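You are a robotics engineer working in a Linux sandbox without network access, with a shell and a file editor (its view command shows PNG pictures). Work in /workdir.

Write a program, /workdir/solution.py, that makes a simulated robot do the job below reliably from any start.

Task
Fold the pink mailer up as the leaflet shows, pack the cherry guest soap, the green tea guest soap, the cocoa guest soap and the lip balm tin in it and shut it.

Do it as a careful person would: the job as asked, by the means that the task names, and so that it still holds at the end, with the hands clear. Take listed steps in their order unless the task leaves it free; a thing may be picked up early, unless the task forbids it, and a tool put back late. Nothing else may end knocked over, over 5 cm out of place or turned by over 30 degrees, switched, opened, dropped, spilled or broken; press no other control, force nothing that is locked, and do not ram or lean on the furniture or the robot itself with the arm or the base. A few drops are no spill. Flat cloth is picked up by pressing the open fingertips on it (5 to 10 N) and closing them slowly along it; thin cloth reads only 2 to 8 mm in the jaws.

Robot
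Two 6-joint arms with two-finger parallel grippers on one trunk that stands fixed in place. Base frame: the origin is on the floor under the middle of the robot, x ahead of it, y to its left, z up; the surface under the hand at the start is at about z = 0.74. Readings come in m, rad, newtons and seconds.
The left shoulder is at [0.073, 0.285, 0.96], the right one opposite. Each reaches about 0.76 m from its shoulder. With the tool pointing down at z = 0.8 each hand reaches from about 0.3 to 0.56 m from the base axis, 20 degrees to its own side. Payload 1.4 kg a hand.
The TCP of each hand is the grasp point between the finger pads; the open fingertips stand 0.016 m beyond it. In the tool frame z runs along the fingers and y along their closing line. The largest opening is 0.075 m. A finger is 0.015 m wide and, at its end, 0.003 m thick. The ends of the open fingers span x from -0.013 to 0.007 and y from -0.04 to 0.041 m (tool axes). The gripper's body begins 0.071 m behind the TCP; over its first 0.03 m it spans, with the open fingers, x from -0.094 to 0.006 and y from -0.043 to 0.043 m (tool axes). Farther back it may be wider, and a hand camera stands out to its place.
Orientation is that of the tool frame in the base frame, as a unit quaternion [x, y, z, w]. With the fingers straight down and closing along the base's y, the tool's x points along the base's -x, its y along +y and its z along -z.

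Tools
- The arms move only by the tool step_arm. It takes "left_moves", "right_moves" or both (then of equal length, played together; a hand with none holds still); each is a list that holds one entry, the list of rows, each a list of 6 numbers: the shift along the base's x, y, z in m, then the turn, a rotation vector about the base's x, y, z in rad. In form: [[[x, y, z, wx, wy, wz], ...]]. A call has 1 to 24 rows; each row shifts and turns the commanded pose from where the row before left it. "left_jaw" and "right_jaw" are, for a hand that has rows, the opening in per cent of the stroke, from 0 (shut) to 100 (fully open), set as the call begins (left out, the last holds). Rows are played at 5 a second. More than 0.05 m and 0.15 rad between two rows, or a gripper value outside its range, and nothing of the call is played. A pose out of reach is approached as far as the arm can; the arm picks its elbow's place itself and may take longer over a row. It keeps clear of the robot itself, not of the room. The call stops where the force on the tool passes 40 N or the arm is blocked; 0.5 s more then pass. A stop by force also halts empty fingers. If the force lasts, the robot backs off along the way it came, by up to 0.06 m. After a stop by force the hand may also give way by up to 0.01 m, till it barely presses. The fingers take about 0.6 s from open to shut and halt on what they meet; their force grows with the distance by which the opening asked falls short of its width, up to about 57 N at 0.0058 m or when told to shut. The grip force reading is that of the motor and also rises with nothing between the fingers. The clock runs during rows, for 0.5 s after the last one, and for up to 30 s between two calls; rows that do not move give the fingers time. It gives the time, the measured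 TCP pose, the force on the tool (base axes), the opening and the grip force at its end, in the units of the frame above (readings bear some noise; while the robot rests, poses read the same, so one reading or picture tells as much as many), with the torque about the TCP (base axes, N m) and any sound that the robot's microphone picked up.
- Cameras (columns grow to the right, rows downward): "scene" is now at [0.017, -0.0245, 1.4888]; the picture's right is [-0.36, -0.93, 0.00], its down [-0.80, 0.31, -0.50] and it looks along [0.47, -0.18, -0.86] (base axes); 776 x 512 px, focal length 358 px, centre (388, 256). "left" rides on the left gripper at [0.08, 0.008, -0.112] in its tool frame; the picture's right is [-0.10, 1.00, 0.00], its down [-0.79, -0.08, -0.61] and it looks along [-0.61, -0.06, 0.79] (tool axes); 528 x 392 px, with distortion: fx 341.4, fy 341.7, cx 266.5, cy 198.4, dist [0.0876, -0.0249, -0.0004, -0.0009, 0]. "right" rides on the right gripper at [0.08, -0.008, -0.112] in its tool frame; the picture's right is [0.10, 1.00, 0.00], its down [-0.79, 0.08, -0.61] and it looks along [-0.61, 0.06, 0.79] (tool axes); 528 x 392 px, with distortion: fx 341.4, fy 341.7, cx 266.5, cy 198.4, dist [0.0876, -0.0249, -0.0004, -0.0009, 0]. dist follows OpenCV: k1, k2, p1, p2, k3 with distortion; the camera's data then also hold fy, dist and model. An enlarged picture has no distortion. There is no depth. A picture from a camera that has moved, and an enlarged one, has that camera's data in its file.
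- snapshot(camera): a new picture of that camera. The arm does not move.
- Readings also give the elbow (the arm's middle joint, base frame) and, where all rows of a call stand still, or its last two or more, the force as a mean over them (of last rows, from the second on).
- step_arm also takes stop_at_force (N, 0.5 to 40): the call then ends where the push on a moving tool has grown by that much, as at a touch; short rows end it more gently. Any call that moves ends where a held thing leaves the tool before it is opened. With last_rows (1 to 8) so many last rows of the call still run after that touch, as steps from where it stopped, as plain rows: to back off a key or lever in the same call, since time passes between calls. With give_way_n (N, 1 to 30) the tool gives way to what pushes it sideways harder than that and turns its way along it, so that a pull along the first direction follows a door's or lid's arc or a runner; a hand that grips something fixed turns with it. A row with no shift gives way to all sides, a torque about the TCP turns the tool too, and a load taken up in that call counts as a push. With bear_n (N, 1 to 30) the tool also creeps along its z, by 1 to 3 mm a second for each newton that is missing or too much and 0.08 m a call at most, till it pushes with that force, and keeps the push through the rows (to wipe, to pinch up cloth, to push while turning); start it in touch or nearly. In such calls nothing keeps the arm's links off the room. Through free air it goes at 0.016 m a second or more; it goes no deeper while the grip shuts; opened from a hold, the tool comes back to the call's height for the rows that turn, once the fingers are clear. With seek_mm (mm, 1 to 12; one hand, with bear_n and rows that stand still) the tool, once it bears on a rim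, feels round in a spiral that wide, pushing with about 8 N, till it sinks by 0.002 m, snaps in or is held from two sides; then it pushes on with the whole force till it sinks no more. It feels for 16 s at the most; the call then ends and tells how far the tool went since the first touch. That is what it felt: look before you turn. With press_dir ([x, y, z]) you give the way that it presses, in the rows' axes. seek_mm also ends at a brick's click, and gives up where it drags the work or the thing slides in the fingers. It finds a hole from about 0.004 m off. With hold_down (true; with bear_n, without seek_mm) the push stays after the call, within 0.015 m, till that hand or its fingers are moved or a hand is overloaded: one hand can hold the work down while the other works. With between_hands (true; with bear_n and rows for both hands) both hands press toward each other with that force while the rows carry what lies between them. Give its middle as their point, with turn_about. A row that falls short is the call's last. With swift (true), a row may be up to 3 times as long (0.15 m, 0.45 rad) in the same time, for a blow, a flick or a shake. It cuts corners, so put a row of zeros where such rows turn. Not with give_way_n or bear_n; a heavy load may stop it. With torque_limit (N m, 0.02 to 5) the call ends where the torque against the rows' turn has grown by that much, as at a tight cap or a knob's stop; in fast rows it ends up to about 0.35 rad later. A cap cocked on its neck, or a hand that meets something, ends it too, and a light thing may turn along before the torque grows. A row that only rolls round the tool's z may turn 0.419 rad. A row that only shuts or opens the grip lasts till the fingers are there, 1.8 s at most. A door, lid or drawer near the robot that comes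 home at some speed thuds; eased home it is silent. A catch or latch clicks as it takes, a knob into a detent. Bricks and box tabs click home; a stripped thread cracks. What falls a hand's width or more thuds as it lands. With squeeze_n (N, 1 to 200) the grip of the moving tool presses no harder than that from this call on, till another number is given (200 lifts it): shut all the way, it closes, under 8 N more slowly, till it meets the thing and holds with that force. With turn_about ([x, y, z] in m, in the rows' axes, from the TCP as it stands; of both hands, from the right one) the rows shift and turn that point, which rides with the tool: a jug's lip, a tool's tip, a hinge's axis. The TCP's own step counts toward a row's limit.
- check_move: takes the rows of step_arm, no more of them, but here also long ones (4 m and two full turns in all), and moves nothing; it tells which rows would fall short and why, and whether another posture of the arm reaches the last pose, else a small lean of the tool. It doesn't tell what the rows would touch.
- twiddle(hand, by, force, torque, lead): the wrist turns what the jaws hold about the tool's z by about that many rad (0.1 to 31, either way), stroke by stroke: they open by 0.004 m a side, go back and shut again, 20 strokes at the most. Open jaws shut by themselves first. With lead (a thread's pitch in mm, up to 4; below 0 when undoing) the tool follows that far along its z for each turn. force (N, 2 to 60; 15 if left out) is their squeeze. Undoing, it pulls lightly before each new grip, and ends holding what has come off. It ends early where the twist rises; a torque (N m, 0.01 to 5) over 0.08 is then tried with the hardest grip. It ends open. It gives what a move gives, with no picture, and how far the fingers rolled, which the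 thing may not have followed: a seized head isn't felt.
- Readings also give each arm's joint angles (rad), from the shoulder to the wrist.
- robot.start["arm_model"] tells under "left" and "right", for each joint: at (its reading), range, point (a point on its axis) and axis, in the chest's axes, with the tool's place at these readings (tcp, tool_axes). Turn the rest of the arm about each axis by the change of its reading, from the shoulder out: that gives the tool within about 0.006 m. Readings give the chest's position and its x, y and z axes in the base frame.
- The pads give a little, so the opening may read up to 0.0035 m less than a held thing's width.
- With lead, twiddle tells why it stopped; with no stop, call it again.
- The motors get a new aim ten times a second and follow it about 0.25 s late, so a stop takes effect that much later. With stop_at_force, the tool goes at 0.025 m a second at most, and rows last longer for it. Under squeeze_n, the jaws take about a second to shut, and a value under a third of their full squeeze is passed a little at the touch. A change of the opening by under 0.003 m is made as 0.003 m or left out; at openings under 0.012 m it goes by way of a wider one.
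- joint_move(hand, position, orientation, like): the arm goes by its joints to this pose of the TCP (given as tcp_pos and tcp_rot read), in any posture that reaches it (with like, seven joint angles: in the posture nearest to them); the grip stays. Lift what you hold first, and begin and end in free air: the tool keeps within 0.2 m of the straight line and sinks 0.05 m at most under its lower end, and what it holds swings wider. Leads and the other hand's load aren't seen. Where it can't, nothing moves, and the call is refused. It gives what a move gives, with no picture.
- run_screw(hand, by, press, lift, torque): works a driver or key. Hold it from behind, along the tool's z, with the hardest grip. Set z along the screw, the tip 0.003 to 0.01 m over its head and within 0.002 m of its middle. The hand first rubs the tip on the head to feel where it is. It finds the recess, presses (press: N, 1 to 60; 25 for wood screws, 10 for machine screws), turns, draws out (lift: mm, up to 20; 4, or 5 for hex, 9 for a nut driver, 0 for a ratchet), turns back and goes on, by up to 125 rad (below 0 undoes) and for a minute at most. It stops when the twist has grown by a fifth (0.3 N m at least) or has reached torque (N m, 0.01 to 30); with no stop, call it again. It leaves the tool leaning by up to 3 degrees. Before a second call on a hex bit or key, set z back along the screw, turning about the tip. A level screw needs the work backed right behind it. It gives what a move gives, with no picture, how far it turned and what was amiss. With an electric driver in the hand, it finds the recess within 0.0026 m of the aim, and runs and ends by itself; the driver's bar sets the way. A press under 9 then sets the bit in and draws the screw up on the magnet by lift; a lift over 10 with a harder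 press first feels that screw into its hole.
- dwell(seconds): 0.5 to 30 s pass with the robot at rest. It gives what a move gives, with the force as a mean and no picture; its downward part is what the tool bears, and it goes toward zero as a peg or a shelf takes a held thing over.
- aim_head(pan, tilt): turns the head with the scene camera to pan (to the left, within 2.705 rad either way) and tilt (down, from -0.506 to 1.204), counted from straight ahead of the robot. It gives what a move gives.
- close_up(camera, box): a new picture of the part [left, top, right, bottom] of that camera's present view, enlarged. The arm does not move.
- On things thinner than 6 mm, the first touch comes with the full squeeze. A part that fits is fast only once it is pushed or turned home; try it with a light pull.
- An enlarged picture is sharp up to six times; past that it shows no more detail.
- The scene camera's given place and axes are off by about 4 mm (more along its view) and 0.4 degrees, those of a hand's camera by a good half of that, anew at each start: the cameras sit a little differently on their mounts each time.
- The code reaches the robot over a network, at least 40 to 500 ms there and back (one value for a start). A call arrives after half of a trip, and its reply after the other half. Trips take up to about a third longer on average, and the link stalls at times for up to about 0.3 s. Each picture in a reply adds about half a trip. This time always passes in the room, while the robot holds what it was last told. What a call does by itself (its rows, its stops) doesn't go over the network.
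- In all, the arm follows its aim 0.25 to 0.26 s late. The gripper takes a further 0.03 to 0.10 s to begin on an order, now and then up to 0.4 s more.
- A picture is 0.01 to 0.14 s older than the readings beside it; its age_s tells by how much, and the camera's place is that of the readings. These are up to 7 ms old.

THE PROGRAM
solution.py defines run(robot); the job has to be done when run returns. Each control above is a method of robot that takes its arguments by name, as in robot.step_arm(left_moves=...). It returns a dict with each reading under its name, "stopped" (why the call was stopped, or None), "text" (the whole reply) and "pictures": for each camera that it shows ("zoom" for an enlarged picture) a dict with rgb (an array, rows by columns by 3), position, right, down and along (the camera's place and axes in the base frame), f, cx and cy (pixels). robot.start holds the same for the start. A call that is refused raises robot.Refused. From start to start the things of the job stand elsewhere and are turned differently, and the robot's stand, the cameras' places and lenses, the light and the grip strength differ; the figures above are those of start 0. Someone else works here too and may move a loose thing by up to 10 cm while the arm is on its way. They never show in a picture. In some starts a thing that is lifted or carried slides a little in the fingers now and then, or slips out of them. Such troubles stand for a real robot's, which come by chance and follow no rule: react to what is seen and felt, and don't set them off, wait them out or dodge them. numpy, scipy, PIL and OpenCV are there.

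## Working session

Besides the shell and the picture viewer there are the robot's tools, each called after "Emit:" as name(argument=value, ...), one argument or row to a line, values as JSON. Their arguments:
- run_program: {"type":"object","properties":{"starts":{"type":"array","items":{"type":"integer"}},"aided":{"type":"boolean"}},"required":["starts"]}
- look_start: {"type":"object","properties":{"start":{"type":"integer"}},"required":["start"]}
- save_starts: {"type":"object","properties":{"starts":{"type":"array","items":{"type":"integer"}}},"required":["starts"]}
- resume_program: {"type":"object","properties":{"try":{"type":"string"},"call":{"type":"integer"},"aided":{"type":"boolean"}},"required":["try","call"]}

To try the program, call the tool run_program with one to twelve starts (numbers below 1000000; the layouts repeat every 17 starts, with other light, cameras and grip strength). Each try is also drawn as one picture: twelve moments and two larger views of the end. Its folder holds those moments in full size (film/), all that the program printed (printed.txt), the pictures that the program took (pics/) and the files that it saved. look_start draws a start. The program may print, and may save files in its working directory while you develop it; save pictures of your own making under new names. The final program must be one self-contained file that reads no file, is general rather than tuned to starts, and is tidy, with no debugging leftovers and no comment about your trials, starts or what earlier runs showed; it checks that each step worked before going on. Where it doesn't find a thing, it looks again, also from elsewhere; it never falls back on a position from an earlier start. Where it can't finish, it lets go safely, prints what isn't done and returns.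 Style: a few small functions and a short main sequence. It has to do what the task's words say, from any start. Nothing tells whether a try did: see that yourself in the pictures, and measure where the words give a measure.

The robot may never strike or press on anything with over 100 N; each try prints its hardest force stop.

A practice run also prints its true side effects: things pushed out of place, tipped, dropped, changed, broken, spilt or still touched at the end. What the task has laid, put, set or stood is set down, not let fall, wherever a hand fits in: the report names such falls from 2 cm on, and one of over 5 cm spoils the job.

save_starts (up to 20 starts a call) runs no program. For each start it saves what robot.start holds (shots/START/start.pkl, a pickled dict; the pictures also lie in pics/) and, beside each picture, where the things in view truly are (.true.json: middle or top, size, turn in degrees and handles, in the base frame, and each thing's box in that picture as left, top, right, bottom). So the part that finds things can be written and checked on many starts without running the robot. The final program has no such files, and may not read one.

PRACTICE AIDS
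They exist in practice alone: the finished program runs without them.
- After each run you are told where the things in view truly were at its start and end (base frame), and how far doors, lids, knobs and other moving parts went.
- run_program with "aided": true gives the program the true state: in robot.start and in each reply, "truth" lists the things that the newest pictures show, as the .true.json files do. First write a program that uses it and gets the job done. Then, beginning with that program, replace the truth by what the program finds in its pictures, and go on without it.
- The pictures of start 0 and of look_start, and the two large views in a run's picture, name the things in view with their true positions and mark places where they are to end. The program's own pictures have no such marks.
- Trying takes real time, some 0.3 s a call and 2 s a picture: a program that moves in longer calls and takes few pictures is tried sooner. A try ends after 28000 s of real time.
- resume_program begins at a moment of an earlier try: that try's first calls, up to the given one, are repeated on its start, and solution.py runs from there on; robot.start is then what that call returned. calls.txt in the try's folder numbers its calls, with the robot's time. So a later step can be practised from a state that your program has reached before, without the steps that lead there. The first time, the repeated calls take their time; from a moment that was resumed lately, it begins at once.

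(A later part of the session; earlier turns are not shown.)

```bash
cd /workdir; cat src/e_rig.py src/f_sight.py
```

```text
class Ground:
    """What is known of the table: its front edge, and how far each cell is from anything on it and from anything tall."""
    CELLS = grid(np.arange(0, 1100, 10), np.arange(-900, 800, 10), [TABLE]).reshape(110, 170, 3)

    def __init__(self):
        self.seen, self.bare = np.zeros((2, 2, 110, 170))
        self.edge, self.distances = 0.0, np.full((2, 110, 170), 200.0)

    def add(self, view, M):
        """Takes in a view with the flat mailer at M: a place is empty if bare table shows behind it."""
        table = np.maximum(view.wood, cv2.dilate(view.cover(M, {}), np.ones((11, 11))))
        for k, height in enumerate((0, 100)):
            points = apply(inv(view.C), self.CELLS + height * Z)
            clear = (view.sample(view.clear, points) > 0.99) & (points[..., 2] > 100)
            self.seen[k] += clear
            self.bare[k] += clear & (view.sample(table, points) > 0.7)

    def settle(self):
        empty = self.bare > 0.15 * self.seen
        row = np.argmax(empty[0, :, 50:120].mean(1) > 0.5)
        taken = np.uint8([~empty[0], ~empty[0] & ~empty[1] & (self.seen[1] > 0)])
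        taken[0, :row + 2] = taken[1, :row + 20] = 0
        taken = [cv2.morphologyEx(layer, cv2.MORPH_OPEN, np.ones((size, size))) for layer, size in zip(taken, (3, 5))]
        self.edge, self.distances = 10.0 * row, 10 * np.array([cv2.distanceTransform(1 - t, cv2.DIST_L2, 5) for t in taken]) - 5

    def gap(self, points):
        """How far these points are from the things that stand about."""
        cells = np.clip(np.int32((points[..., :2] - self.CELLS[0, 0, :2]) / 10 + 0.5), 0, [109, 169])
        low, tall = np.maximum(self.distances[:, cells[..., 0], cells[..., 1]], 0)
        return np.minimum(np.hypot(low, np.maximum(points[..., 2] - TABLE - 26, 0)),
                          np.hypot(tall, np.maximum(points[..., 2] - TABLE - 330, 0)))


class Rig:
    """The robot with what it knows: the mailer's place M, its creases' angles, the table and the scene camera's place."""

    def __init__(self, robot):
        self.robot, self.reply = robot, robot.start
        self.hands = {name: Hand(self, name) for name in SIDE}
        self.M, self.angles, self.ground, self.goods = pose([400, 0, TABLE]), {}, Ground(), {}
        self.scene = camera_pose(robot.start["pictures"]["scene"])
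        self.random, self.heard, self.packed = np.random.default_rng(0), "", []

    def send(self, aims, **options):
        """One call that leads each given hand through its list of joint angles, a row for each."""
        for hand, path in aims.items():
            poses = chain(hand.name, np.array([hand.aim, *path]))[6] @ TCP
            options[hand.name + "_moves"] = [[(gap(A, B) / [1000, 1000, 1000, 1, 1, 1]).tolist() for A, B in zip(poses, poses[1:])]]
        try:
            self.reply = self.robot.step_arm(**options)
        except self.robot.Refused as refusal:
            raise Trouble(f"a move was refused: {refusal}")
        self.heard += self.reply.get("heard") or ""
        stopped = self.reply["stopped"]
        for hand in self.hands.values():
            hand.read(self.reply)
            hand.aim = hand.q if stopped else aims.get(hand, [hand.aim])[-1]
        return stopped

    def play(self, paths, step=30.0, turn=0.12, rest=0, patience=3, **options):
        """Leads each given hand through its joint angles in rows of at most step and turn. It goes on after a stop that only
        tells of something leaving the fingers, and more lightly after a block: the steps check for themselves what they did."""
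        rows = {hand: hand.rows(path, step, turn) for hand, path in paths.items()}
        count = max(map(len, rows.values())) + rest
        rows = {hand: np.array((r + r[-1:] * count)[:count]) for hand, r in rows.items()}
        for i in range(0, count, 24):
            left = {hand: np.array([hand.aim]) for hand in self.hands.values()}
            stopped = self.send({hand: r[i:i + 24] for hand, r in rows.items()}, **options)
            if stopped:
                row = re.search(r"row (\d+).*(left the tool|blocked)", stopped)
                require(row and patience, stopped)
                left.update({hand: r[min(i + int(row[1]), count) - 1:] for hand, r in rows.items()})
                eased = {hand: r - 0.15 * (r[0] - hand.q) * (row[2] == "blocked" and f"({hand.name}" in stopped) for hand, r in left.items()}
                return self.play(eased, step, turn, 0, patience - 1, **options)


# A key is a pose of a hand in the mailer's frame, with how it pushes there, its opening, and the creases' angles then.
Key = namedtuple("Key", "T force point torque jaw state")


def key(p, R, force=ZERO, point=ZERO, torque=ZERO, jaw=0, **state):
    """The key that puts a point of the hand at p."""
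    return Key(pose(p - R @ np.asarray(point, float), R), np.asarray(force, float), point, torque, jaw, state)


def backed(k, back=0, up=0):
    return k._replace(T=pose(up * Z) @ k.T @ pose(-back * Z), force=ZERO, torque=ZERO)


def tool(yaw, lean=0, toward=0):
    """Fingers down, turned by yaw, then leaned to point toward that azimuth."""
    return rot(rot(Z, toward) @ -Y, lean) @ rot(Z, yaw) @ DOWN


def tilt(yaw, pitch, lean=0):
    """Fingers down, turned by yaw, pitched to point toward the lid, then leaned to point away from the hand's own side."""
    return rot(X, -lean) @ rot(Y, -pitch) @ tool(yaw)


ANY_WAY = np.array([tool(yaw, lean, toward) for lean in range(0, 91, 10) for toward in range(0, 360 if lean else 1, 20)
                    for yaw in range(0, 360, 15)])
AMPLE, LEAST = np.array([14, 25, 16, 10, 22.0]), np.array([6, 15, 22, 18, 12.0])
WEIGHTS = np.array([4, 4, 3, 2, 2, 1])


def worry(room):
    """A cost for rows of the slack to the joints' ends and the gaps to shelf, laid table, mailer and other arm."""
    short = np.maximum(1 - room / AMPLE, 0)
    return (8 * short ** 2 + 2 * short + 0.3 * np.maximum(1 - room / (2.5 * AMPLE), 0)).sum(-1)


class Hand(Arm):
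    """An arm at work. Its keys and the names of side panels are told as for the left hand, and mirrored for the right."""

    def __init__(self, rig, name):
        super().__init__(name, rig.reply)
        self.rig, self.mirror = rig, np.diag([1.0, SIDE[name], 1, 1])
        self.held = self.grip = self.bearing = self.fetched = None
        self.idle = self.locked = False

    @property
    def mate(self):
        return self.rig.hands[OTHER[self.name]]

    @property
    def radii(self):
        return np.where(AT_TIP, 30, RADII) if self.fetched else RADII

    def own(self, name):
        return f"{self.name}_{name}" if "left_" + name in PANELS else name

    def angles(self, state):
        own = {self.own(name): angle * (SIDE[self.name] if name == "roll" else 1) for name, angle in state.items()}
        return {**self.rig.angles, **own}

    def expect(self, **state):
        self.rig.angles = self.angles(state)

    def angle(self, name):
        return self.rig.angles.get(self.own(name), 0.0)

    def panel(self, name, **state):
        return self.mirror @ frames(np.eye(4), self.angles(state))[self.own(name)] @ self.mirror

    def local(self, T):
        return self.mirror @ inv(self.rig.M) @ T @ self.mirror

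    def place(self):
        return self.local(self.tip())

    def posture(self, T, M=None):
        return self.solve((self.rig.M if M is None else M) @ self.mirror @ T @ self.mirror)

    def command(self, k, M=None):
        S = self.mirror[:3, :3]
        W = (self.rig.M if M is None else M)[:3, :3] @ S
        return self.leaning(self.posture(k.T, M), W @ k.force, S @ k.point, W @ k.torque * SIDE[self.name])

    def room(self, q, opening, state=None, skip=(), mates=None, touching=True, aim=None):
        """For joint angles: the slack to the joints' ends (degrees) and the gaps to shelf, laid table, mailer and other arm.
        The mailer counts if a state is given; the other arm as it stands, unless its postures and openings are given.
        The robot keeps its own margin to itself, and goes by the commands for that."""
        read, true = spheres(self.name, q if aim is None else aim, opening), self.balls(q, opening)
        use = ~AT_TIP if touching else RADII > 0
        balls, radii, mate = true[..., use, :], self.radii[use], self.mate
        gaps = [np.degrees(np.minimum(q - LOW, HIGH - q).min(-1)), np.minimum(shelf_gap(read), shelf_gap(true) + 5),
                (balls[..., 2] - radii).min(-1) - TABLE, *np.full((2, *q.shape[:-1]), 99.0)]
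        if "ground" not in skip:
            gaps[2] = np.minimum(gaps[2], (self.rig.ground.gap(balls) - radii).min(-1))
        if state is not None:
            parts, skip = frames(self.rig.M, self.angles(state)), [self.own(name) for name in skip]
            gaps[3] = solid_gap(balls, radii, [PRISMS[n] @ inv(T) for n, T in parts.items() if n not in skip])
        for other, width in [(mate.q, mate.opening)] if mates is None else mates:
            gaps[4] = np.minimum(gaps[4], arm_gap(true, mate.balls(other, width)) - 8)
            gaps[4] = np.minimum(gaps[4], arm_gap(read, spheres(mate.name, mate.aim if mates is None else other, width)) - 28)
        return np.stack(gaps, -1)

    def choose(self, keys, cost=0, **options):
        """Of keys that each hold the same number of poses, those poses that leave most room; with their number and cost."""
        postures, commands = np.array([self.posture(k.T) for k in keys]), np.array([self.command(k) for k in keys])
        slack = np.minimum(np.minimum(postures, commands) - LOW, HIGH - np.maximum(postures, commands)).min((0, 2))
        cost = cost + 200 * np.maximum(abs(commands - postures).max((0, 2)) - 0.125, 0) + 100 * np.maximum(0.1 - slack, 0)
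        some = np.flatnonzero(slack >= min(slack.max(), 0.05))
        rooms = [self.room(q[some], k.jaw, k.state, aim=aim[some], **options) for q, aim, k in zip(postures, commands, keys)]
        cost = cost[some] + worry(np.min(rooms, 0))
        best = some[cost.argmin()]
        return [k._replace(T=k.T[best]) for k in keys], best, cost.min()

    def rows(self, path, step, turn):
        rows = []
        require((abs(np.clip(path, LOW, HIGH) - path) < [0.1, 0.1, 1.2, 0.1, 0.1, 0.1]).all(), f"the {self.name} hand does not reach there")
        path = np.clip(path, LOW, HIGH)
        for a, b in zip([self.aim, *path], path):
            fine = chain(self.name, np.linspace(a, b, 7))[6] @ TCP
            d = np.array([gap(A, B) for A, B in zip(fine, fine[1:])])
            rows += list(np.linspace(a, b, int(6 * max(norm(d[:, :3]).max() / step, norm(d[:, 3:]).max() / turn)) + 2)[1:])
        return rows

    def claim(self, path):
        """Sends the other hand aside if it stands idle in the way."""
        self.idle = False
        if self.mate.idle and self.room(np.array([self.aim, *path]), self.opening)[:, 4].min() < LEAST[4]:
            self.mate.park()

    def go(self, *path, jaw=None, along={}, **options):
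        self.claim(path)
        if jaw is not None:
            options[self.name + "_jaw"] = float(np.clip(jaw / 0.75, 0, 100))
        self.rig.play({self: path or [self.aim], **along}, **options)

    def do(self, *keys, keep=0, **options):
        """Goes through the keys, keeping so much of how far it now trails; the other hand, if it bears down, leans against it."""
        mate, along = self.mate, {}
        if mate.bearing is not None:
            along[mate] = [mate.leaning(mate.bearing, (self.rig.M @ self.mirror)[:3, :2] @ keys[-1].force[:2] * -0.45)]
        keys = [keys[0], *(b._replace(T=T) for a, b in zip(keys, keys[1:])
                           for T in between(a.T, b.T, int(norm(gap(a.T, b.T)[3:]) / 0.3) + 1))]
        self.go(*[self.command(k) + keep * (self.aim - self.q) for k in keys], along=along, **options)

    def bear(self, k, **options):
        """Holds the mailer down with this key from now on."""
        self.go(self.command(k), **options)
        self.bearing = self.aim

    def route(self, goal, opening):
        """A clear way through joint space, by growing a tree from either end and then cutting corners."""
        start, random, k = self.aim, self.rig.random, 0
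        ends = self.room(np.array([start, goal]), opening, {}, touching=False)

        def clear(a, b):
            q, need = np.linspace(a, b, int(norm((b - a) * WEIGHTS) / 0.1) + 2), LEAST * (1 if k < 400 else 0.5)
            for end, at in zip(ends, (start, goal)):
                need = np.minimum(need, end - 2 + 12 * norm((q - at) * WEIGHTS)[:, None])
            return (self.room(q, opening, {}, touching=False) >= need).all()

        trees, way = [[[start]], [[goal]]], [start, goal] if clear(start, goal) else None
        for k in range(1000):
            if way:
                break
            mine, theirs = trees[k % 2], trees[1 - k % 2]
            to = np.clip(start + random.random() * (goal - start) + random.normal(0, 0.2 + k % 400 / 600, 6), LOW, HIGH)
            branch = min(mine, key=lambda b: norm((b[-1] - to) * WEIGHTS))
            to = branch[-1] + (to - branch[-1]) * min(1, random.uniform(0.3, 1.5) / norm((to - branch[-1]) * WEIGHTS))
            if clear(branch[-1], to):
                mine.append(branch + [to])
                near = min(theirs, key=lambda b: norm((b[-1] - to) * WEIGHTS))
                if clear(to, near[-1]):
                    way = (mine[-1] + near[::-1])[::1 - 2 * (k % 2)]
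        require(way, f"the {self.name} hand finds no clear way")
        short = [0]
        while short[-1] < len(way) - 1:
            i = short[-1]
            short.append(next(j for j in range(len(way) - 1, i, -1) if j == i + 1 or clear(way[i], way[j])))
        return [way[i] for i in short[1:]]

    def travel(self, goal, jaw=None):
        """Goes through free air; briskly, unless it carries something."""
        pace = dict(step=75, turn=0.27, swift=True, rest=1) if not self.fetched else {}
        self.claim([goal])
        for q in self.route(goal, max(jaw or 0, self.opening)):
            self.go(q, jaw=jaw, **pace)

    def park(self):
        poses = pose(grid([240, 300], [350, 410], [930, 990]) * [1, SIDE[self.name], 1], tool(20 * SIDE[self.name]))
        q = self.solve(poses)
        self.travel(q[(worry(self.room(q, 75, {}, touching=False)) + 0.1 * norm(q - self.q)).argmin()])
        self.idle = True

    def withdraw(self, back=0, up=0, jaw=None):
        """Stops pushing, opens the fingers if told to, and draws back along them and upward."""
        self.held = self.bearing = None
        if jaw is not None:
            self.go(self.q)
            self.go(jaw=jaw, rest=1, squeeze_n=200)
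        T = pose(up * Z) @ self.tip() @ pose(-back * Z)
        q = self.solve(pose(np.outer([0, 0.02, 0.05, 0.1], shoulder(self.name) - T[:3, 3])) @ T)
        self.go(self.q, np.clip(q[np.argmax(q[:, 2] > LOW[2] + 0.1)], LOW, HIGH))


# Spread of an arm's errors: six joint offsets, the camera's mount, the shift and the tilt of the arm's foot.
ERRORS = np.array([0.02, 0.01, 0.015, 0.045, 0.045, 0.045, 2.5, 2.5, 2.5, 0.004, 0.004, 0.004, 9, 9, 6, 0.008, 0.008])


def look(rig, hand=None, around=None):
    """A new view: all that a hand's camera sees, or the scene camera's picture, or its part around these points."""
    camera = hand.name if hand else "scene"
    first = rig.robot.start["pictures"][camera]
    size = np.array(first["rgb"].shape[1::-1])
    low, high = np.zeros(2), size
    if around is not None:
        points = apply(inv(rig.scene), around)
        pixels, rim = points[:, :2] / points[:, 2:] * first["f"] + [first["cx"], first["cy"]], 70 * first["f"] / points[:, 2].mean()
        low, high = np.clip(pixels.min(0) - rim, 0, size - 80), np.clip(pixels.max(0) + rim, 80, size)
    picture = rig.robot.close_up(camera=camera, box=[int(k) for k in (*low, *high)])["pictures"]["zoom"]
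    if hand:
        hand.q = joints(camera, camera_pose(picture) @ inv(hand.mount))
    return View(picture, hand.camera() if hand else rig.scene, np.concatenate([h.body() for h in rig.hands.values()]))


def overview(rig):
    return look(rig, around=MAILER.edges(panels(rig.M, rig.angles))[0])


def viewpoints(hand, targets, distance):
    """Joint angles with plenty of room from which the hand's camera sees one of the targets above its fingers."""
    sight = ANY_WAY @ hand.mount[:3, :3] @ [0, -0.2, 0.98]
    ways, sight = ANY_WAY[sight[:, 2] < -0.6], sight[sight[:, 2] < -0.6]
    q = hand.solve(pose(np.array(targets)[:, None] - distance * sight - ways @ hand.mount[:3, 3], ways)).reshape(-1, 6)
    q = q[((q > LOW + 0.25) & (q < HIGH - 0.25)).all(1)]
    return q[(hand.room(q, 75, {}, touching=False) > [0, 45, 90, 45, 50]).all(1) & (hand.balls(q, 75)[..., 0].max(1) < 560)]


def unlike(q, start, count):
    """So many of these joint angles, as unlike each other as can be, in a short order from start."""
    chosen = [start]
    for _ in range(min(count, len(q))):
        chosen.append(q[norm((q[:, None] - chosen) * [1, 1, 1, 1, 1.3, 0.7]).min(1).argmax()])
    order = [chosen.pop(0)]
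    while chosen:
        order.append(chosen.pop(abs(np.array(chosen) - order[-1]).max(1).argmin()))
    return order[1:]


def view_from(hand, target, distance=360, avoid=()):
    """Takes the hand's camera to a near place from which the other arm does not hide the target, and looks."""
    q = viewpoints(hand, [target], distance)
    require(len(q), f"the {hand.name} hand finds no place to look from")
    line, others = hand.camera(q)[:, None, :3, 3] - target, hand.mate.body()
    along = np.clip(((others[:, :3] - target) * line).sum(-1) / distance ** 2, 0.25, 1)
    hidden = ramp((norm(target + along[..., None] * line - others[:, :3]) - others[:, 3]).min(1), 90, 0)
    cost = 3 * hidden + 0.4 * abs(q - hand.q).max(1) - line[:, 0, 2] / distance + sum(3 * ramp(norm(q - a), 1.5, 0) for a in avoid)
    hand.travel(q[cost.argmin()])
    hand.idle = True
    return look(hand.rig, hand)


def place_camera(view, M, spread, sure):
    """Where a camera truly is as seen from the flat mailer at M, with the covariance; nothing if the view is poor."""
    near = M if sure else seek_mailer([view], M, {}, 50, 10)[0]
    x, covariance, count, share = fit(MAILER, [view], [view.pink], lambda x: panels(view.C @ inv(view.C @ nudge(x)) @ near, {}),
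                                      np.repeat(spread, 3), (24, 16, 10, 6, 3, 2, 2)[2 * sure:])
    return (inv(near) @ view.C @ nudge(x), covariance) if count > 70 and share > 0.55 else ()


def fit_errors(rig, sights):
    """Sets the arms' errors and the mailer's place so that they explain where the hands' cameras were found."""
    hands = list(rig.hands.values())

    def misfit(x):
        M, errors, out = rig.M @ slide(*x[34:]), dict(zip(hands, x[:34].reshape(2, 17) * ERRORS)), [x[:34], x[34:] / 50]
        for hand, q, found, covariance in sights:
            weight = np.linalg.cholesky(np.linalg.inv(covariance + np.diag([0.7] * 3 + [0.0012] * 3) ** 2)).T
            out.append(weight @ gap(np.eye(4), inv(M @ found) @ hand.camera(q, errors[hand])))
        return np.concatenate(out)

    x = np.r_[hands[0].errors / ERRORS, hands[1].errors / ERRORS, ZERO]
    result = least_squares(misfit, x, loss="soft_l1", f_scale=3, max_nfev=12, ftol=1e-3)
    rig.M = rig.M @ slide(*result.x[34:])
    hands[0].errors, hands[1].errors = result.x[:34].reshape(2, 17) * ERRORS
    return np.sqrt(np.mean(result.fun[37:] ** 2))


def calibrate(rig, hand, sights):
    """Shows the flat mailer to a hand's camera from many sides, and then the table beside it. Returns the pictures."""
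    side, shots = SIDE[hand.name] * Y, []
    for targets, count in ((apply(rig.M, [ZERO, 80 * X, 70 * side]), 8), ([rig.M[:3, 3] + 60 * X + 300 * side], 2)):
        for q in unlike(viewpoints(hand, targets, 360), hand.q, count):
            hand.travel(q)
            view = look(rig, hand)
            shots.append((hand, hand.q, view.picture, view.balls))
            if found := place_camera(view, rig.M, (20, 0.07), False):
                sights.append((hand, hand.q, *found))
                fit_errors(rig, sights)
    hand.park()
    return shots


def survey(rig):
    """Finds the flat mailer, measures the errors of the arms and of the scene camera on it, and maps the table."""
    hands, sights = list(rig.hands.values()), []
    views = [look(rig, hand) for hand in hands]
    for hand in hands:
        hand.errors = np.zeros(17)
        hand.park()
    rig.M = seek_mailer(views + [look(rig)], rig.M, {}, 250, 60)[0]
    before = overview(rig)
    shots = calibrate(rig, hands[0], sights) + calibrate(rig, hands[1], sights)
    after = overview(rig)
    for _ in range(2):
        sights = [(hand, q, *found) for hand, q, picture, balls in shots
                  if (found := place_camera(View(picture, hand.camera(q), balls), rig.M, (20, 0.07), True))]
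        require(all(sum(s[0] is hand for s in sights) > 4 for hand in hands), "the mailer is not seen well")
        misfit = fit_errors(rig, sights)
    require(misfit < 2.5, "the views of the mailer do not agree")
    found = [place_camera(view, rig.M, (12, 0.012), False) for view in (before, after)]
    require(all(found) and norm(gap(inv(found[0][0]), inv(found[1][0]))[:2]) < 5, "the mailer does not lie where it lay")
    rig.scene = rig.M @ found[1][0]
    views = [View(picture, hand.camera(q), balls) for hand, q, picture, balls in shots] + [look(rig)]
    for view in views:
        rig.ground.add(view, rig.M)
    rig.ground.settle()
    return views


def track(rig, views, loose={}):
    """Brings the mailer's place and angles up to date; loose names creases that may be far off, and by how much."""
    names, tries = list(PANELS)[1:], []
    weights = [(2 * v.pink - 1) * v.clear * (norm(v.C[:3, 3] - rig.M[:3, 3]) / v.f) ** 2 for v in views]
    for wide in (False, True):
        M, angles = seek_mailer(views, rig.M, rig.angles, 125, 30)[0] if wide else rig.M, dict(rig.angles)
        for name, doubt in loose.items():
            angles[name] = max(angles.get(name, 0) + np.linspace(-2, 2, 21) * doubt, key=lambda a: sum(
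                (v.cover(M, {**angles, name: a}) * w).sum() for v, w in zip(views, weights)) - 80 * ((a - angles.get(name, 0)) / doubt) ** 2)
        first = np.array([angles.get(name, 0.0) for name in names])
        spread = [6 if name in loose else 2.5 if abs(a) > 5 else 0.7 for name, a in zip(names, first)]
        x, _, count, share = fit(MAILER, views, [v.pink for v in views],
                                 lambda x: panels(M @ slide(*x[:3]), dict(zip(names, first + x[3:]))),
                                 [8, 8, 3, *spread], (14, 9, 6, 4, 3, 3))
        tries.append((count, share, M @ slide(*x[:3]), dict(zip(names, first + x[3:]))))
        if share > 0.6:
            break
    count, share, M, angles = max(tries, key=lambda t: t[0])
    found = share > 0.35 and count * share > 22
    if found:
        rig.M, rig.angles = M, angles
    return found


def inspect(hand, **loose):
    """Has a good look at the mailer with this free hand and the scene camera; again from elsewhere if need be."""
    rig, tried = hand.rig, []
    for _ in range(3):
        view = view_from(hand, apply(rig.M, [10, 30 * SIDE[hand.name], 40]), avoid=tried)
        if track(rig, [view, overview(rig)], {hand.own(name): doubt for name, doubt in loose.items()}):
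            return
        tried.append(hand.q)
    raise Trouble("the mailer is not found")


def arrive(hand, k):
    """Takes the hand to a key in free air, and makes sure there that the mailer still stands where it stood."""
    rig = hand.rig
    for _ in range(3):
        hand.travel(hand.posture(k.T), k.jaw)
        before = rig.M
        if not track(rig, [look(rig, hand), overview(rig)]):
            inspect(hand)
        elif norm(gap(before, rig.M) * [1, 1, 1, 150, 150, 150]) < 10:
            return
    raise Trouble("the mailer does not stay in its place")
```

```bash
cd /workdir; cat src/g_moves.py src/h_walls.py
```

```text
# Corners of the two shut fingers, and the ways in which a hand may press down with them.
FINGERS = np.array([(x, side * y, z) for z, back, y in ((0, -6, 3), (-10, -14, 4), (-20, -23, 5.5), (-30, -31, 7), (-42, -41, 11),
                                                        (-55, -52, 15), (-70, -75, 20)) for x in (back, 6) for side in (1, -1)])
PALM = np.array([6.0, 0, -87])
PRESSING = ANY_WAY[ANY_WAY[:, 2, 2] < -0.63][::2]


def under(hand, names, spot, push, off=0, **state):
    """Every way to lay the shut fingers against the outer face of a panel (and those level with it), with a cost for each."""
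    T = hand.panel(names[0], **state)
    ways = T[:3, :3].T @ ANY_WAY
    points = [*spot, 0] + FINGERS @ ways.transpose(0, 2, 1)
    sides = [PRISMS.get("left_" + name, PRISMS.get(name))[:8] for name in names]
    within = np.min([(points[..., :2] @ planes[:, :2].T + planes[:, 3]).max(-1) for planes in sides], 0) < 2
    depth = np.where(within, points[..., 2], 0).max(1) + off
    k = key(apply(T, [*spot, 0] - np.outer(depth, Z)), ANY_WAY, push * T[:3, 2], **state)
    return k, np.where(ways[:, 2, 2] > -0.72, depth / 40, 99)


def sweep(hand, stages, most=180, **options):
    """One key of each stage, so that the hand has room all along and turns little, and by most degrees at a time."""
    ways, total, last = None, None, None
    for k, cost in stages:
        q = hand.posture(k.T)
        some = np.flatnonzero((np.minimum(q - LOW, HIGH - q).min(1) > 0.08) & (cost < 99))
        require(len(some), f"the {hand.name} hand does not reach there")
        q, R = q[some], k.T[some, :3, :3].reshape(-1, 9)
        cost = cost[some] + worry(hand.room(q, k.jaw, k.state, **options))
        if ways is None:
            ways, total = some[:, None], cost
        else:
            steps = 1.5 * ((q * q).sum(1)[:, None] + (last[0] ** 2).sum(1) - 2 * q @ last[0].T) + total
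            steps += 50 * (R @ last[1].T < 1 + 2 * np.cos(np.radians(most)))
            ways, total = np.c_[ways[steps.argmin(1)], some], cost + steps.min(1)
        last = q, R
    return [k._replace(T=k.T[i]) for (k, _), i in zip(stages, ways[total.argmin()])]


def push_round(hand, name, table, seconds, follower="lid"):
    """Folds a small flap by pushing from behind, holds it so that the crease sets, and goes back the same way.
    The table has rows of its angle, the spot on it, the force, the distance from it, and the angle of a crease that gives way."""
    table = np.array(table, float)
    table = np.insert(table, range(1, len(table)), (table[1:] + table[:-1]) / 2, 0)
    stages = [under(hand, [name], spot, push, off, **{name: angle, follower: other}) for angle, *spot, push, off, other in table]
    keys = sweep(hand, [(backed(stages[0][0], 35), stages[0][1]), *stages], 23)
    arrive(hand, keys[0])
    hand.do(*keys[1:], step=20, rest=5 * seconds)
    require(norm(hand.push()) < 9, f"the {hand.own(name)} does not fold")
    hand.do(*map(backed, keys[-2:4:-1]), backed(keys[5], 30, 35))
    hand.expect(**{name: 0.56 * table[-1, 0]})


def touch_down(hand, k):
    """Sets the fingertips down gently, from just above the key."""
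    hand.do(backed(k, up=9), keep=0.5)
    hand.do(k._replace(force=-4 * Z), step=4, turn=0.02)


def pinch(spot, heading, flip):
    """Poses in the flat drawing that hold the card by its faces, the fingers pointing along heading."""
    along = turns(2, np.radians(heading)) @ X
    across = np.multiply.outer(flip, Z)
    return pose(np.insert(np.float64(spot), 2, CARD / 2, -1), np.stack([np.cross(across, along), across, along], -1))


def carry(hand, force=ZERO, torque=ZERO, point=ZERO, **state):
    """The key in which the hand has its panel when the creases stand so."""
    return Key(hand.panel(hand.held, **state) @ hand.grip, np.asarray(force, float), point, np.asarray(torque, float), 3, state)


def note_grip(hand, name, **state):
    """Checks that the fingers are shut on the card, and notes where they have it."""
    require(0.8 < hand.opening < 4.5, f"the {hand.name} hand does not hold the {name} panel")
    T = inv(hand.panel(name, **state)) @ hand.place()
    hand.held, hand.grip = name, pinch(T[:2, 3], azimuth(T[:3, 2]), np.sign(T[2, 1]))
    return hand.grip


def take(hand, name, grips, states=({},), cost=0):
    """Takes a standing panel by its faces, with that one of the grips that leaves most room in all the states."""
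    keys = [Key(hand.panel(name, **state) @ grips, ZERO, ZERO, ZERO, 3, state) for state in states]
    keys = hand.choose([backed(keys[0], 48)._replace(jaw=45), *keys], cost, skip=[name, PANELS[name][0]])[0]
    arrive(hand, keys[0])
    hand.do(keys[1], step=20)
    hand.go(jaw=0, rest=2, squeeze_n=200)
    note_grip(hand, name, **states[0])


def best_place(rig, jobs, effort=0.3, together=True):
    """Where on the table the mailer leaves the hands most room for these (hand, key) jobs and can be slid to; and the cost."""
    x, y, yaw = rig.M[0, 3], rig.M[1, 3], azimuth(rig.M[:3, 0])
    moves = grid(np.arange(-120, 200, 15), np.arange(-150, 151, 15), np.arange(-42, 43, 6))
    moves = moves[(abs(x + moves[:, 0] - 410) < 100) & (abs(yaw + moves[:, 2]) < 46) | ~moves.any(1)]
    cost = 0.006 * norm(moves * [1, 1, 2.5]) + effort * moves.any(1)
    rim = MAILER.edges(panels(np.eye(4), rig.angles))[0][::7]
    now = rig.ground.gap(apply(rig.M, rim)).min()
    for part in (0.33, 0.67, 1):
        places = pose(TABLE * Z) @ slide(*([x, y, yaw] + part * moves).T)
        cost += 0.4 * np.maximum(min(22, now + 12 * (part == 1)) - rig.ground.gap(apply(places, rim)).min(1), 0)
    cost += 0.4 * np.maximum(rig.ground.edge + 15 - apply(places, [(-64, 100, 0), (-64, -100, 0)])[..., 0].min(1), 0)
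    places, cost = places[cost.argsort()[:1500]], np.sort(cost)[:1500]
    for hand in dict(jobs):
        keys = [k for h, k in jobs if h is hand]
        mates = [(hand.mate.posture(carry(hand.mate).T, places), 3)] if together and hand.mate.held else ()
        rooms = [hand.room(hand.posture(k.T, places), k.jaw, mates=mates) for k in keys]
        cost += worry(np.min(rooms, 0))
        tips = apply(places @ hand.mirror, [k.T[:3, 3] for k in keys])
        cost += 0.4 * np.where(tips[..., 2] < TABLE + 5, np.maximum(rig.ground.edge + 20 - tips[..., 0], 0), 0).max(1)
    return places[cost.argmin()], cost.min()


def drag(rig, goal):
    """Draws the flat mailer toward the goal, with a fingertip of each hand pressed on it; it follows about half the way."""
    hands, keys = list(rig.hands.values()), {}
    for hand in hands:
        k = key((30, 125, 2), PRESSING, -4 * Z)
        there = k._replace(T=hand.local(goal) @ k.T)
        keys[hand] = hand.choose([k, there], 4 * abs(PRESSING[:, 1, 2] + 0.2), mates=())[0][0]
    for hand in hands:
        arrive(hand, backed(keys[hand], up=30))
    for hand in hands:
        touch_down(hand, keys[hand])
    for hand, k in keys.items():
        keys[hand] = k._replace(T=hand.place(), force=k.force + 2 * unit(apply(hand.local(goal), k.T[:3, 3]) - k.T[:3, 3]))
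    rig.play({hand: [hand.command(k, M) for M in between(rig.M, goal, 8)] for hand, k in keys.items()}, rest=1)
    rig.M = between(rig.M, goal, 2)[0]
    for hand in hands:
        hand.withdraw(up=40)
    if not track(rig, [*(look(rig, hand) for hand in hands), overview(rig)]):
        inspect(hands[0])


def let_go(hand):
    """Opens the fingers and takes them clear: back along themselves off a pinched panel or from under a flap, else upward."""
    upward = hand.held in ("base", None) and hand.place()[1, 3] < 120
    hand.withdraw(jaw=max(hand.opening, 40), back=0 if upward else 55, up=75 if upward else 0)
    hand.idle = True


def press_down(hand, **options):
    hand.bear(carry(hand, -12 * Z, point=0.6 * PALM * (hand.held == "base")), **options)


def shift(hand, goal):
    """Slides the mailer by the wall that the hand holds."""
    if not np.allclose(goal, hand.rig.M):
        hand.go(*[hand.command(carry(hand, -2 * Z), M) for M in between(hand.rig.M, goal, 6)], step=18)
        hand.rig.M = goal


def tipped(hand, **state):
    """The key in which the hand has the box tipped toward its own side."""
    if hand.held == "base":
        return carry(hand, -5 * Z, -200 * X, 0.6 * PALM, roll=-13)
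    return carry(hand, 0.5 * Z, -50 * X, roll=-18, lift=45, **state)


def hold_box(hand, jobs, **loose):
    """Has the hand slide the box that it holds to the best place for the other hand's jobs, and press it down there."""
    shift(hand, best_place(hand.rig, jobs(hand.mate))[0])
    press_down(hand)
    inspect(hand.mate, **loose)
    hand.grip = hand.place() if hand.held == "base" else note_grip(hand, hand.held)


# A finger gets under the flat front wall so: it butts against the edge with one corner of its tip, then rolls over onto
# the other corner and leans, which wedges the edge up. The floor then swings up while the other hand pins the back wall.
EDGE, LEAD, TRAIL, BUTT = np.array([(-127, 50, 0), (-6, -37.5, 0), (6, -37.5, 0), (6.3, 0, -2)])
SWUNG = dict(swing=72, back=72, front=-3)


def prying(yaw, roll, lean):
    return rot(Y, -lean) @ rot(X, -roll) @ tool(yaw - 90)


def butt_keys(more=0):
    return [key(EDGE + [u, 0, z], prying(8, 0, 9), force, LEAD, jaw=75)
            for u, z, force in ((-14, 25, ZERO), (-14, 8, ZERO), (-11, -1, -(3 + more) * Z), (0, -1, BUTT + more * (X - Z)))]


def wedge_keys(corner):
    return [key(corner, prying(*way), part * BUTT, TRAIL, jaw=75) for *way, part in ((8, 20, 9, 1), (-3, 28, 34, 1), (0, 28, 40, 0.8))]


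def swing_keys():
    return [key(apply(frames(np.eye(4), dict(swing=b, front=f))["front"], EDGE + [0, 4, 1]), prying(0, 25, lean),
                rot(Y, b) @ [push, 0, 1.3], [0, -jaw / 2, -depth], jaw=jaw, swing=b, back=b, front=f)
            for b, f, depth, lean, jaw, push in ((8, 3, 8, 40, 75, 3), (16, 5, 12, 40, 75, 3), (30, 8, 25, 40, 75, 2),
                                                 (44, 8, 38, 38, 25, 1), (44, 8, 38, 38, 3, 0))]


def entry_keys():
    return [butt_keys()[3], wedge_keys(EDGE + 12 * Y)[2], *swing_keys()[1:4]]


def held_key(hand, **state):
    return Key(hand.panel("front", **state) @ pinch((-96, 41), -23, 1), ZERO, ZERO, ZERO, 3, {})


def front_jobs(hand):
    return [(hand, k) for k in (*entry_keys(), held_key(hand, **SWUNG), held_key(hand, front=48), held_key(hand, front=90))] + \
           [(hand.mate, key(p, tilt(0, *way))) for p, way in (((98, -40, 3), (8, 32)), ((140, 105, 65), (5, 55)))]


def lay_out(rig):
    """Slides the flat mailer to where a hand gets under its front wall best; returns that hand."""
    for _ in range(8):
        cost, goal, hand = min(((*best_place(rig, front_jobs(hand), 1.0)[::-1], hand) for hand in rig.hands.values()), key=lambda c: c[0])
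        if np.allclose(goal, rig.M):
            break
        drag(rig, goal)
    return hand


def pin_back_wall(hand):
    mate, spots = hand.mate, np.array([(98, v, 2) for v in (-30, -10, 10)])
    k = key(np.repeat(spots, len(PRESSING), 0), np.tile(PRESSING, (3, 1, 1)), [-3, 0, -15])
    k = hand.choose([k, k._replace(state=SWUNG)], np.repeat([0, 0.5, 1], len(PRESSING)),
                    mates=[(mate.posture(e.T), e.jaw) for e in (*entry_keys(), held_key(mate, **SWUNG))])[0][0]
    arrive(hand, backed(k, up=30))
    touch_down(hand, k)
    hand.bear(k._replace(T=hand.place(), force=-14 * Z), step=8, turn=0.06)


def butt(hand):
    """Slides a fingertip along the table against the front edge; pressing harder if it hops onto the card."""
    for more in (1, 2.5, 4):
        hover, low, down, against = butt_keys(more)
        arrive(hand, hover)
        hand.do(low, keep=0.5)
        hand.do(down, step=5, turn=0.03)
        hand.do(against, step=6, turn=0.04)
        if apply(hand.place(), LEAD)[0] < EDGE[0] + 16:
            return
        hand.withdraw(up=25)
    raise Trouble("the finger does not catch the front edge")


def take_front_wall(hand):
    hand.park()
    pin_back_wall(hand.mate)
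    butt(hand)
    hand.do(*wedge_keys(apply(hand.place(), TRAIL)), turn=0.11)
    *swing, narrow, shut = swing_keys()
    hand.do(*swing, step=20)
    hand.do(narrow, jaw=25, step=20)
    hand.do(shut, jaw=0, rest=2, squeeze_n=200)
    hand.expect(swing=47, back=47, front=6)
    note_grip(hand, "front")


def break_back_crease(hand):
    """Swings the floor further up while the other hand pins the back wall, then lays it down with the front wall half up."""
    hand.do(*[carry(hand, rot(Y, b) @ [1, 0, 1], swing=b, front=SWUNG["front"]) for b in (60, SWUNG["swing"])], step=20, rest=10)
    hand.expect(**SWUNG)
    hand.mate.withdraw(back=70)
    hand.mate.park()
    hand.do(*[carry(hand, -Z, 150 * Y, swing=b, front=f) for b, f in ((55, 8), (35, 22), (15, 38))])
    hand.do(carry(hand, -4 * Z, 200 * Y, swing=0, front=48), step=15)
    hand.expect(swing=0, back=26, front=48)


def behind_lid(hand, care, *stages):
    """Keys that push the lid from behind, for stages of a spot on it, a force, a distance and a state. The first is in free air.
    Care tells how much it matters that the fingers touch with their tips."""
    stages = [under(hand, ["lid", "wing"], spot, push, off, lid=1.5 * push, **state) for spot, push, off, state in stages]
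    return sweep(hand, [(k, care * cost ** 2) for k, cost in [(backed(stages[0][0], 70), stages[0][1]), *stages]], 30)


def floor_key(hand):
    """The fingers stand open round the front wall that they held, and the inner one presses on the floor."""
    R = carry(hand, front=95).T[:3, :3]
    return key((-26, hand.grip[1, 3], CARD), R, -12 * Z, [0, 37.5 * np.sign(R[0, 1]), 0], jaw=75)


def lid_jobs(hand):
    return [(hand, key(p, tilt(0, *way))) for p, way in (((165, 90, 75), (-8, 78)), ((112, 76, 90), (-15, 65)), ((60, 66, 90), (-18, 45)))] + \
           [(hand.mate, k) for k in (carry(hand.mate), tipped(hand.mate, front=38), carry(hand.mate, front=90), floor_key(hand.mate))]


def raise_front_wall(hand):
    hand.bearing = None
    hand.do(*[carry(hand, -4 * Z, 250 * Y, front=f) for f in (60, 76, 91)])
    hand.expect(front=90)
    hand.do(carry(hand, -2 * Z))


def pin_floor(hand):
    k = floor_key(hand)
    hand.go(jaw=75, rest=2)
    touch_down(hand, k)
    hand.bear(k._replace(T=hand.place()), step=8, turn=0.06)
    hand.expect(front=58)


def regain_front_wall(hand):
    hand.bearing = None
    hand.do(carry(hand, front=90))
    hand.go(jaw=0, rest=4)
    hand.expect(front=90)
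    note_grip(hand, "front")
    press_down(hand)


def raise_back_wall(hand):
    """Gets behind the lid while the other hand tips the box, and breaks the back crease while it pins the floor.
    Then it overfolds the back wall and waits for the crease to set, with the front wall leaned out of the lid's way."""
    rig, mate = hand.rig, hand.mate
    hold_box(mate, lid_jobs, back=15)
    first = hand.angle("back")
    outside, beneath, *keys, returning, clear = behind_lid(
        hand, 10, ((176, 90), 0, 18, dict(roll=18, lift=24, swing=9, back=min(first, 20))),
        *((spot, push, off, dict(back=max(back, first + 18), front=front)) for spot, push, off, back, front in (
            ((176, 88), 0.5, 0, 42, 90), ((176, 84), 1, 0, 62, 90), ((170, 78), 1.5, 0, 80, 90), ((162, 70), 2, 0, 100, 90),
            ((156, 66), 2.5, 0, 120, 70), ((152, 62), 3, 0, 142, 50), ((160, 80), 0, 10, 110, 50), ((170, 100), 0, 25, 84, 50))))
    arrive(hand, backed(outside, 15))
    mate.bear(tipped(mate, front=38))
    hand.do(outside, beneath)
    mate.do(carry(mate, -3 * Z), step=15)
    raise_front_wall(mate)
    pin_floor(mate)
    hand.expect(back=max(first, 34))
    track(rig, [look(rig, hand), overview(rig)], {"back": 10, "front": 10})
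    hand.do(keys[0], keep=0.6, step=20)
    hand.do(*keys[1:4], step=20, rest=5)
    hand.do(*map(backed, keys[2:0:-1]))
    regain_front_wall(mate)
    for k in keys[2:]:
        mate.bearing = mate.command(carry(mate, -11 * Z, front=k.state["front"]))
        hand.do(k, step=20, rest=30 * (k is keys[-1]))
    hand.do(returning, clear)
    hand.expect(back=70, lid=0, front=50)
    inspect(hand, back=30)
    require(hand.angle("back") > 55, "the back wall does not stay up")
```

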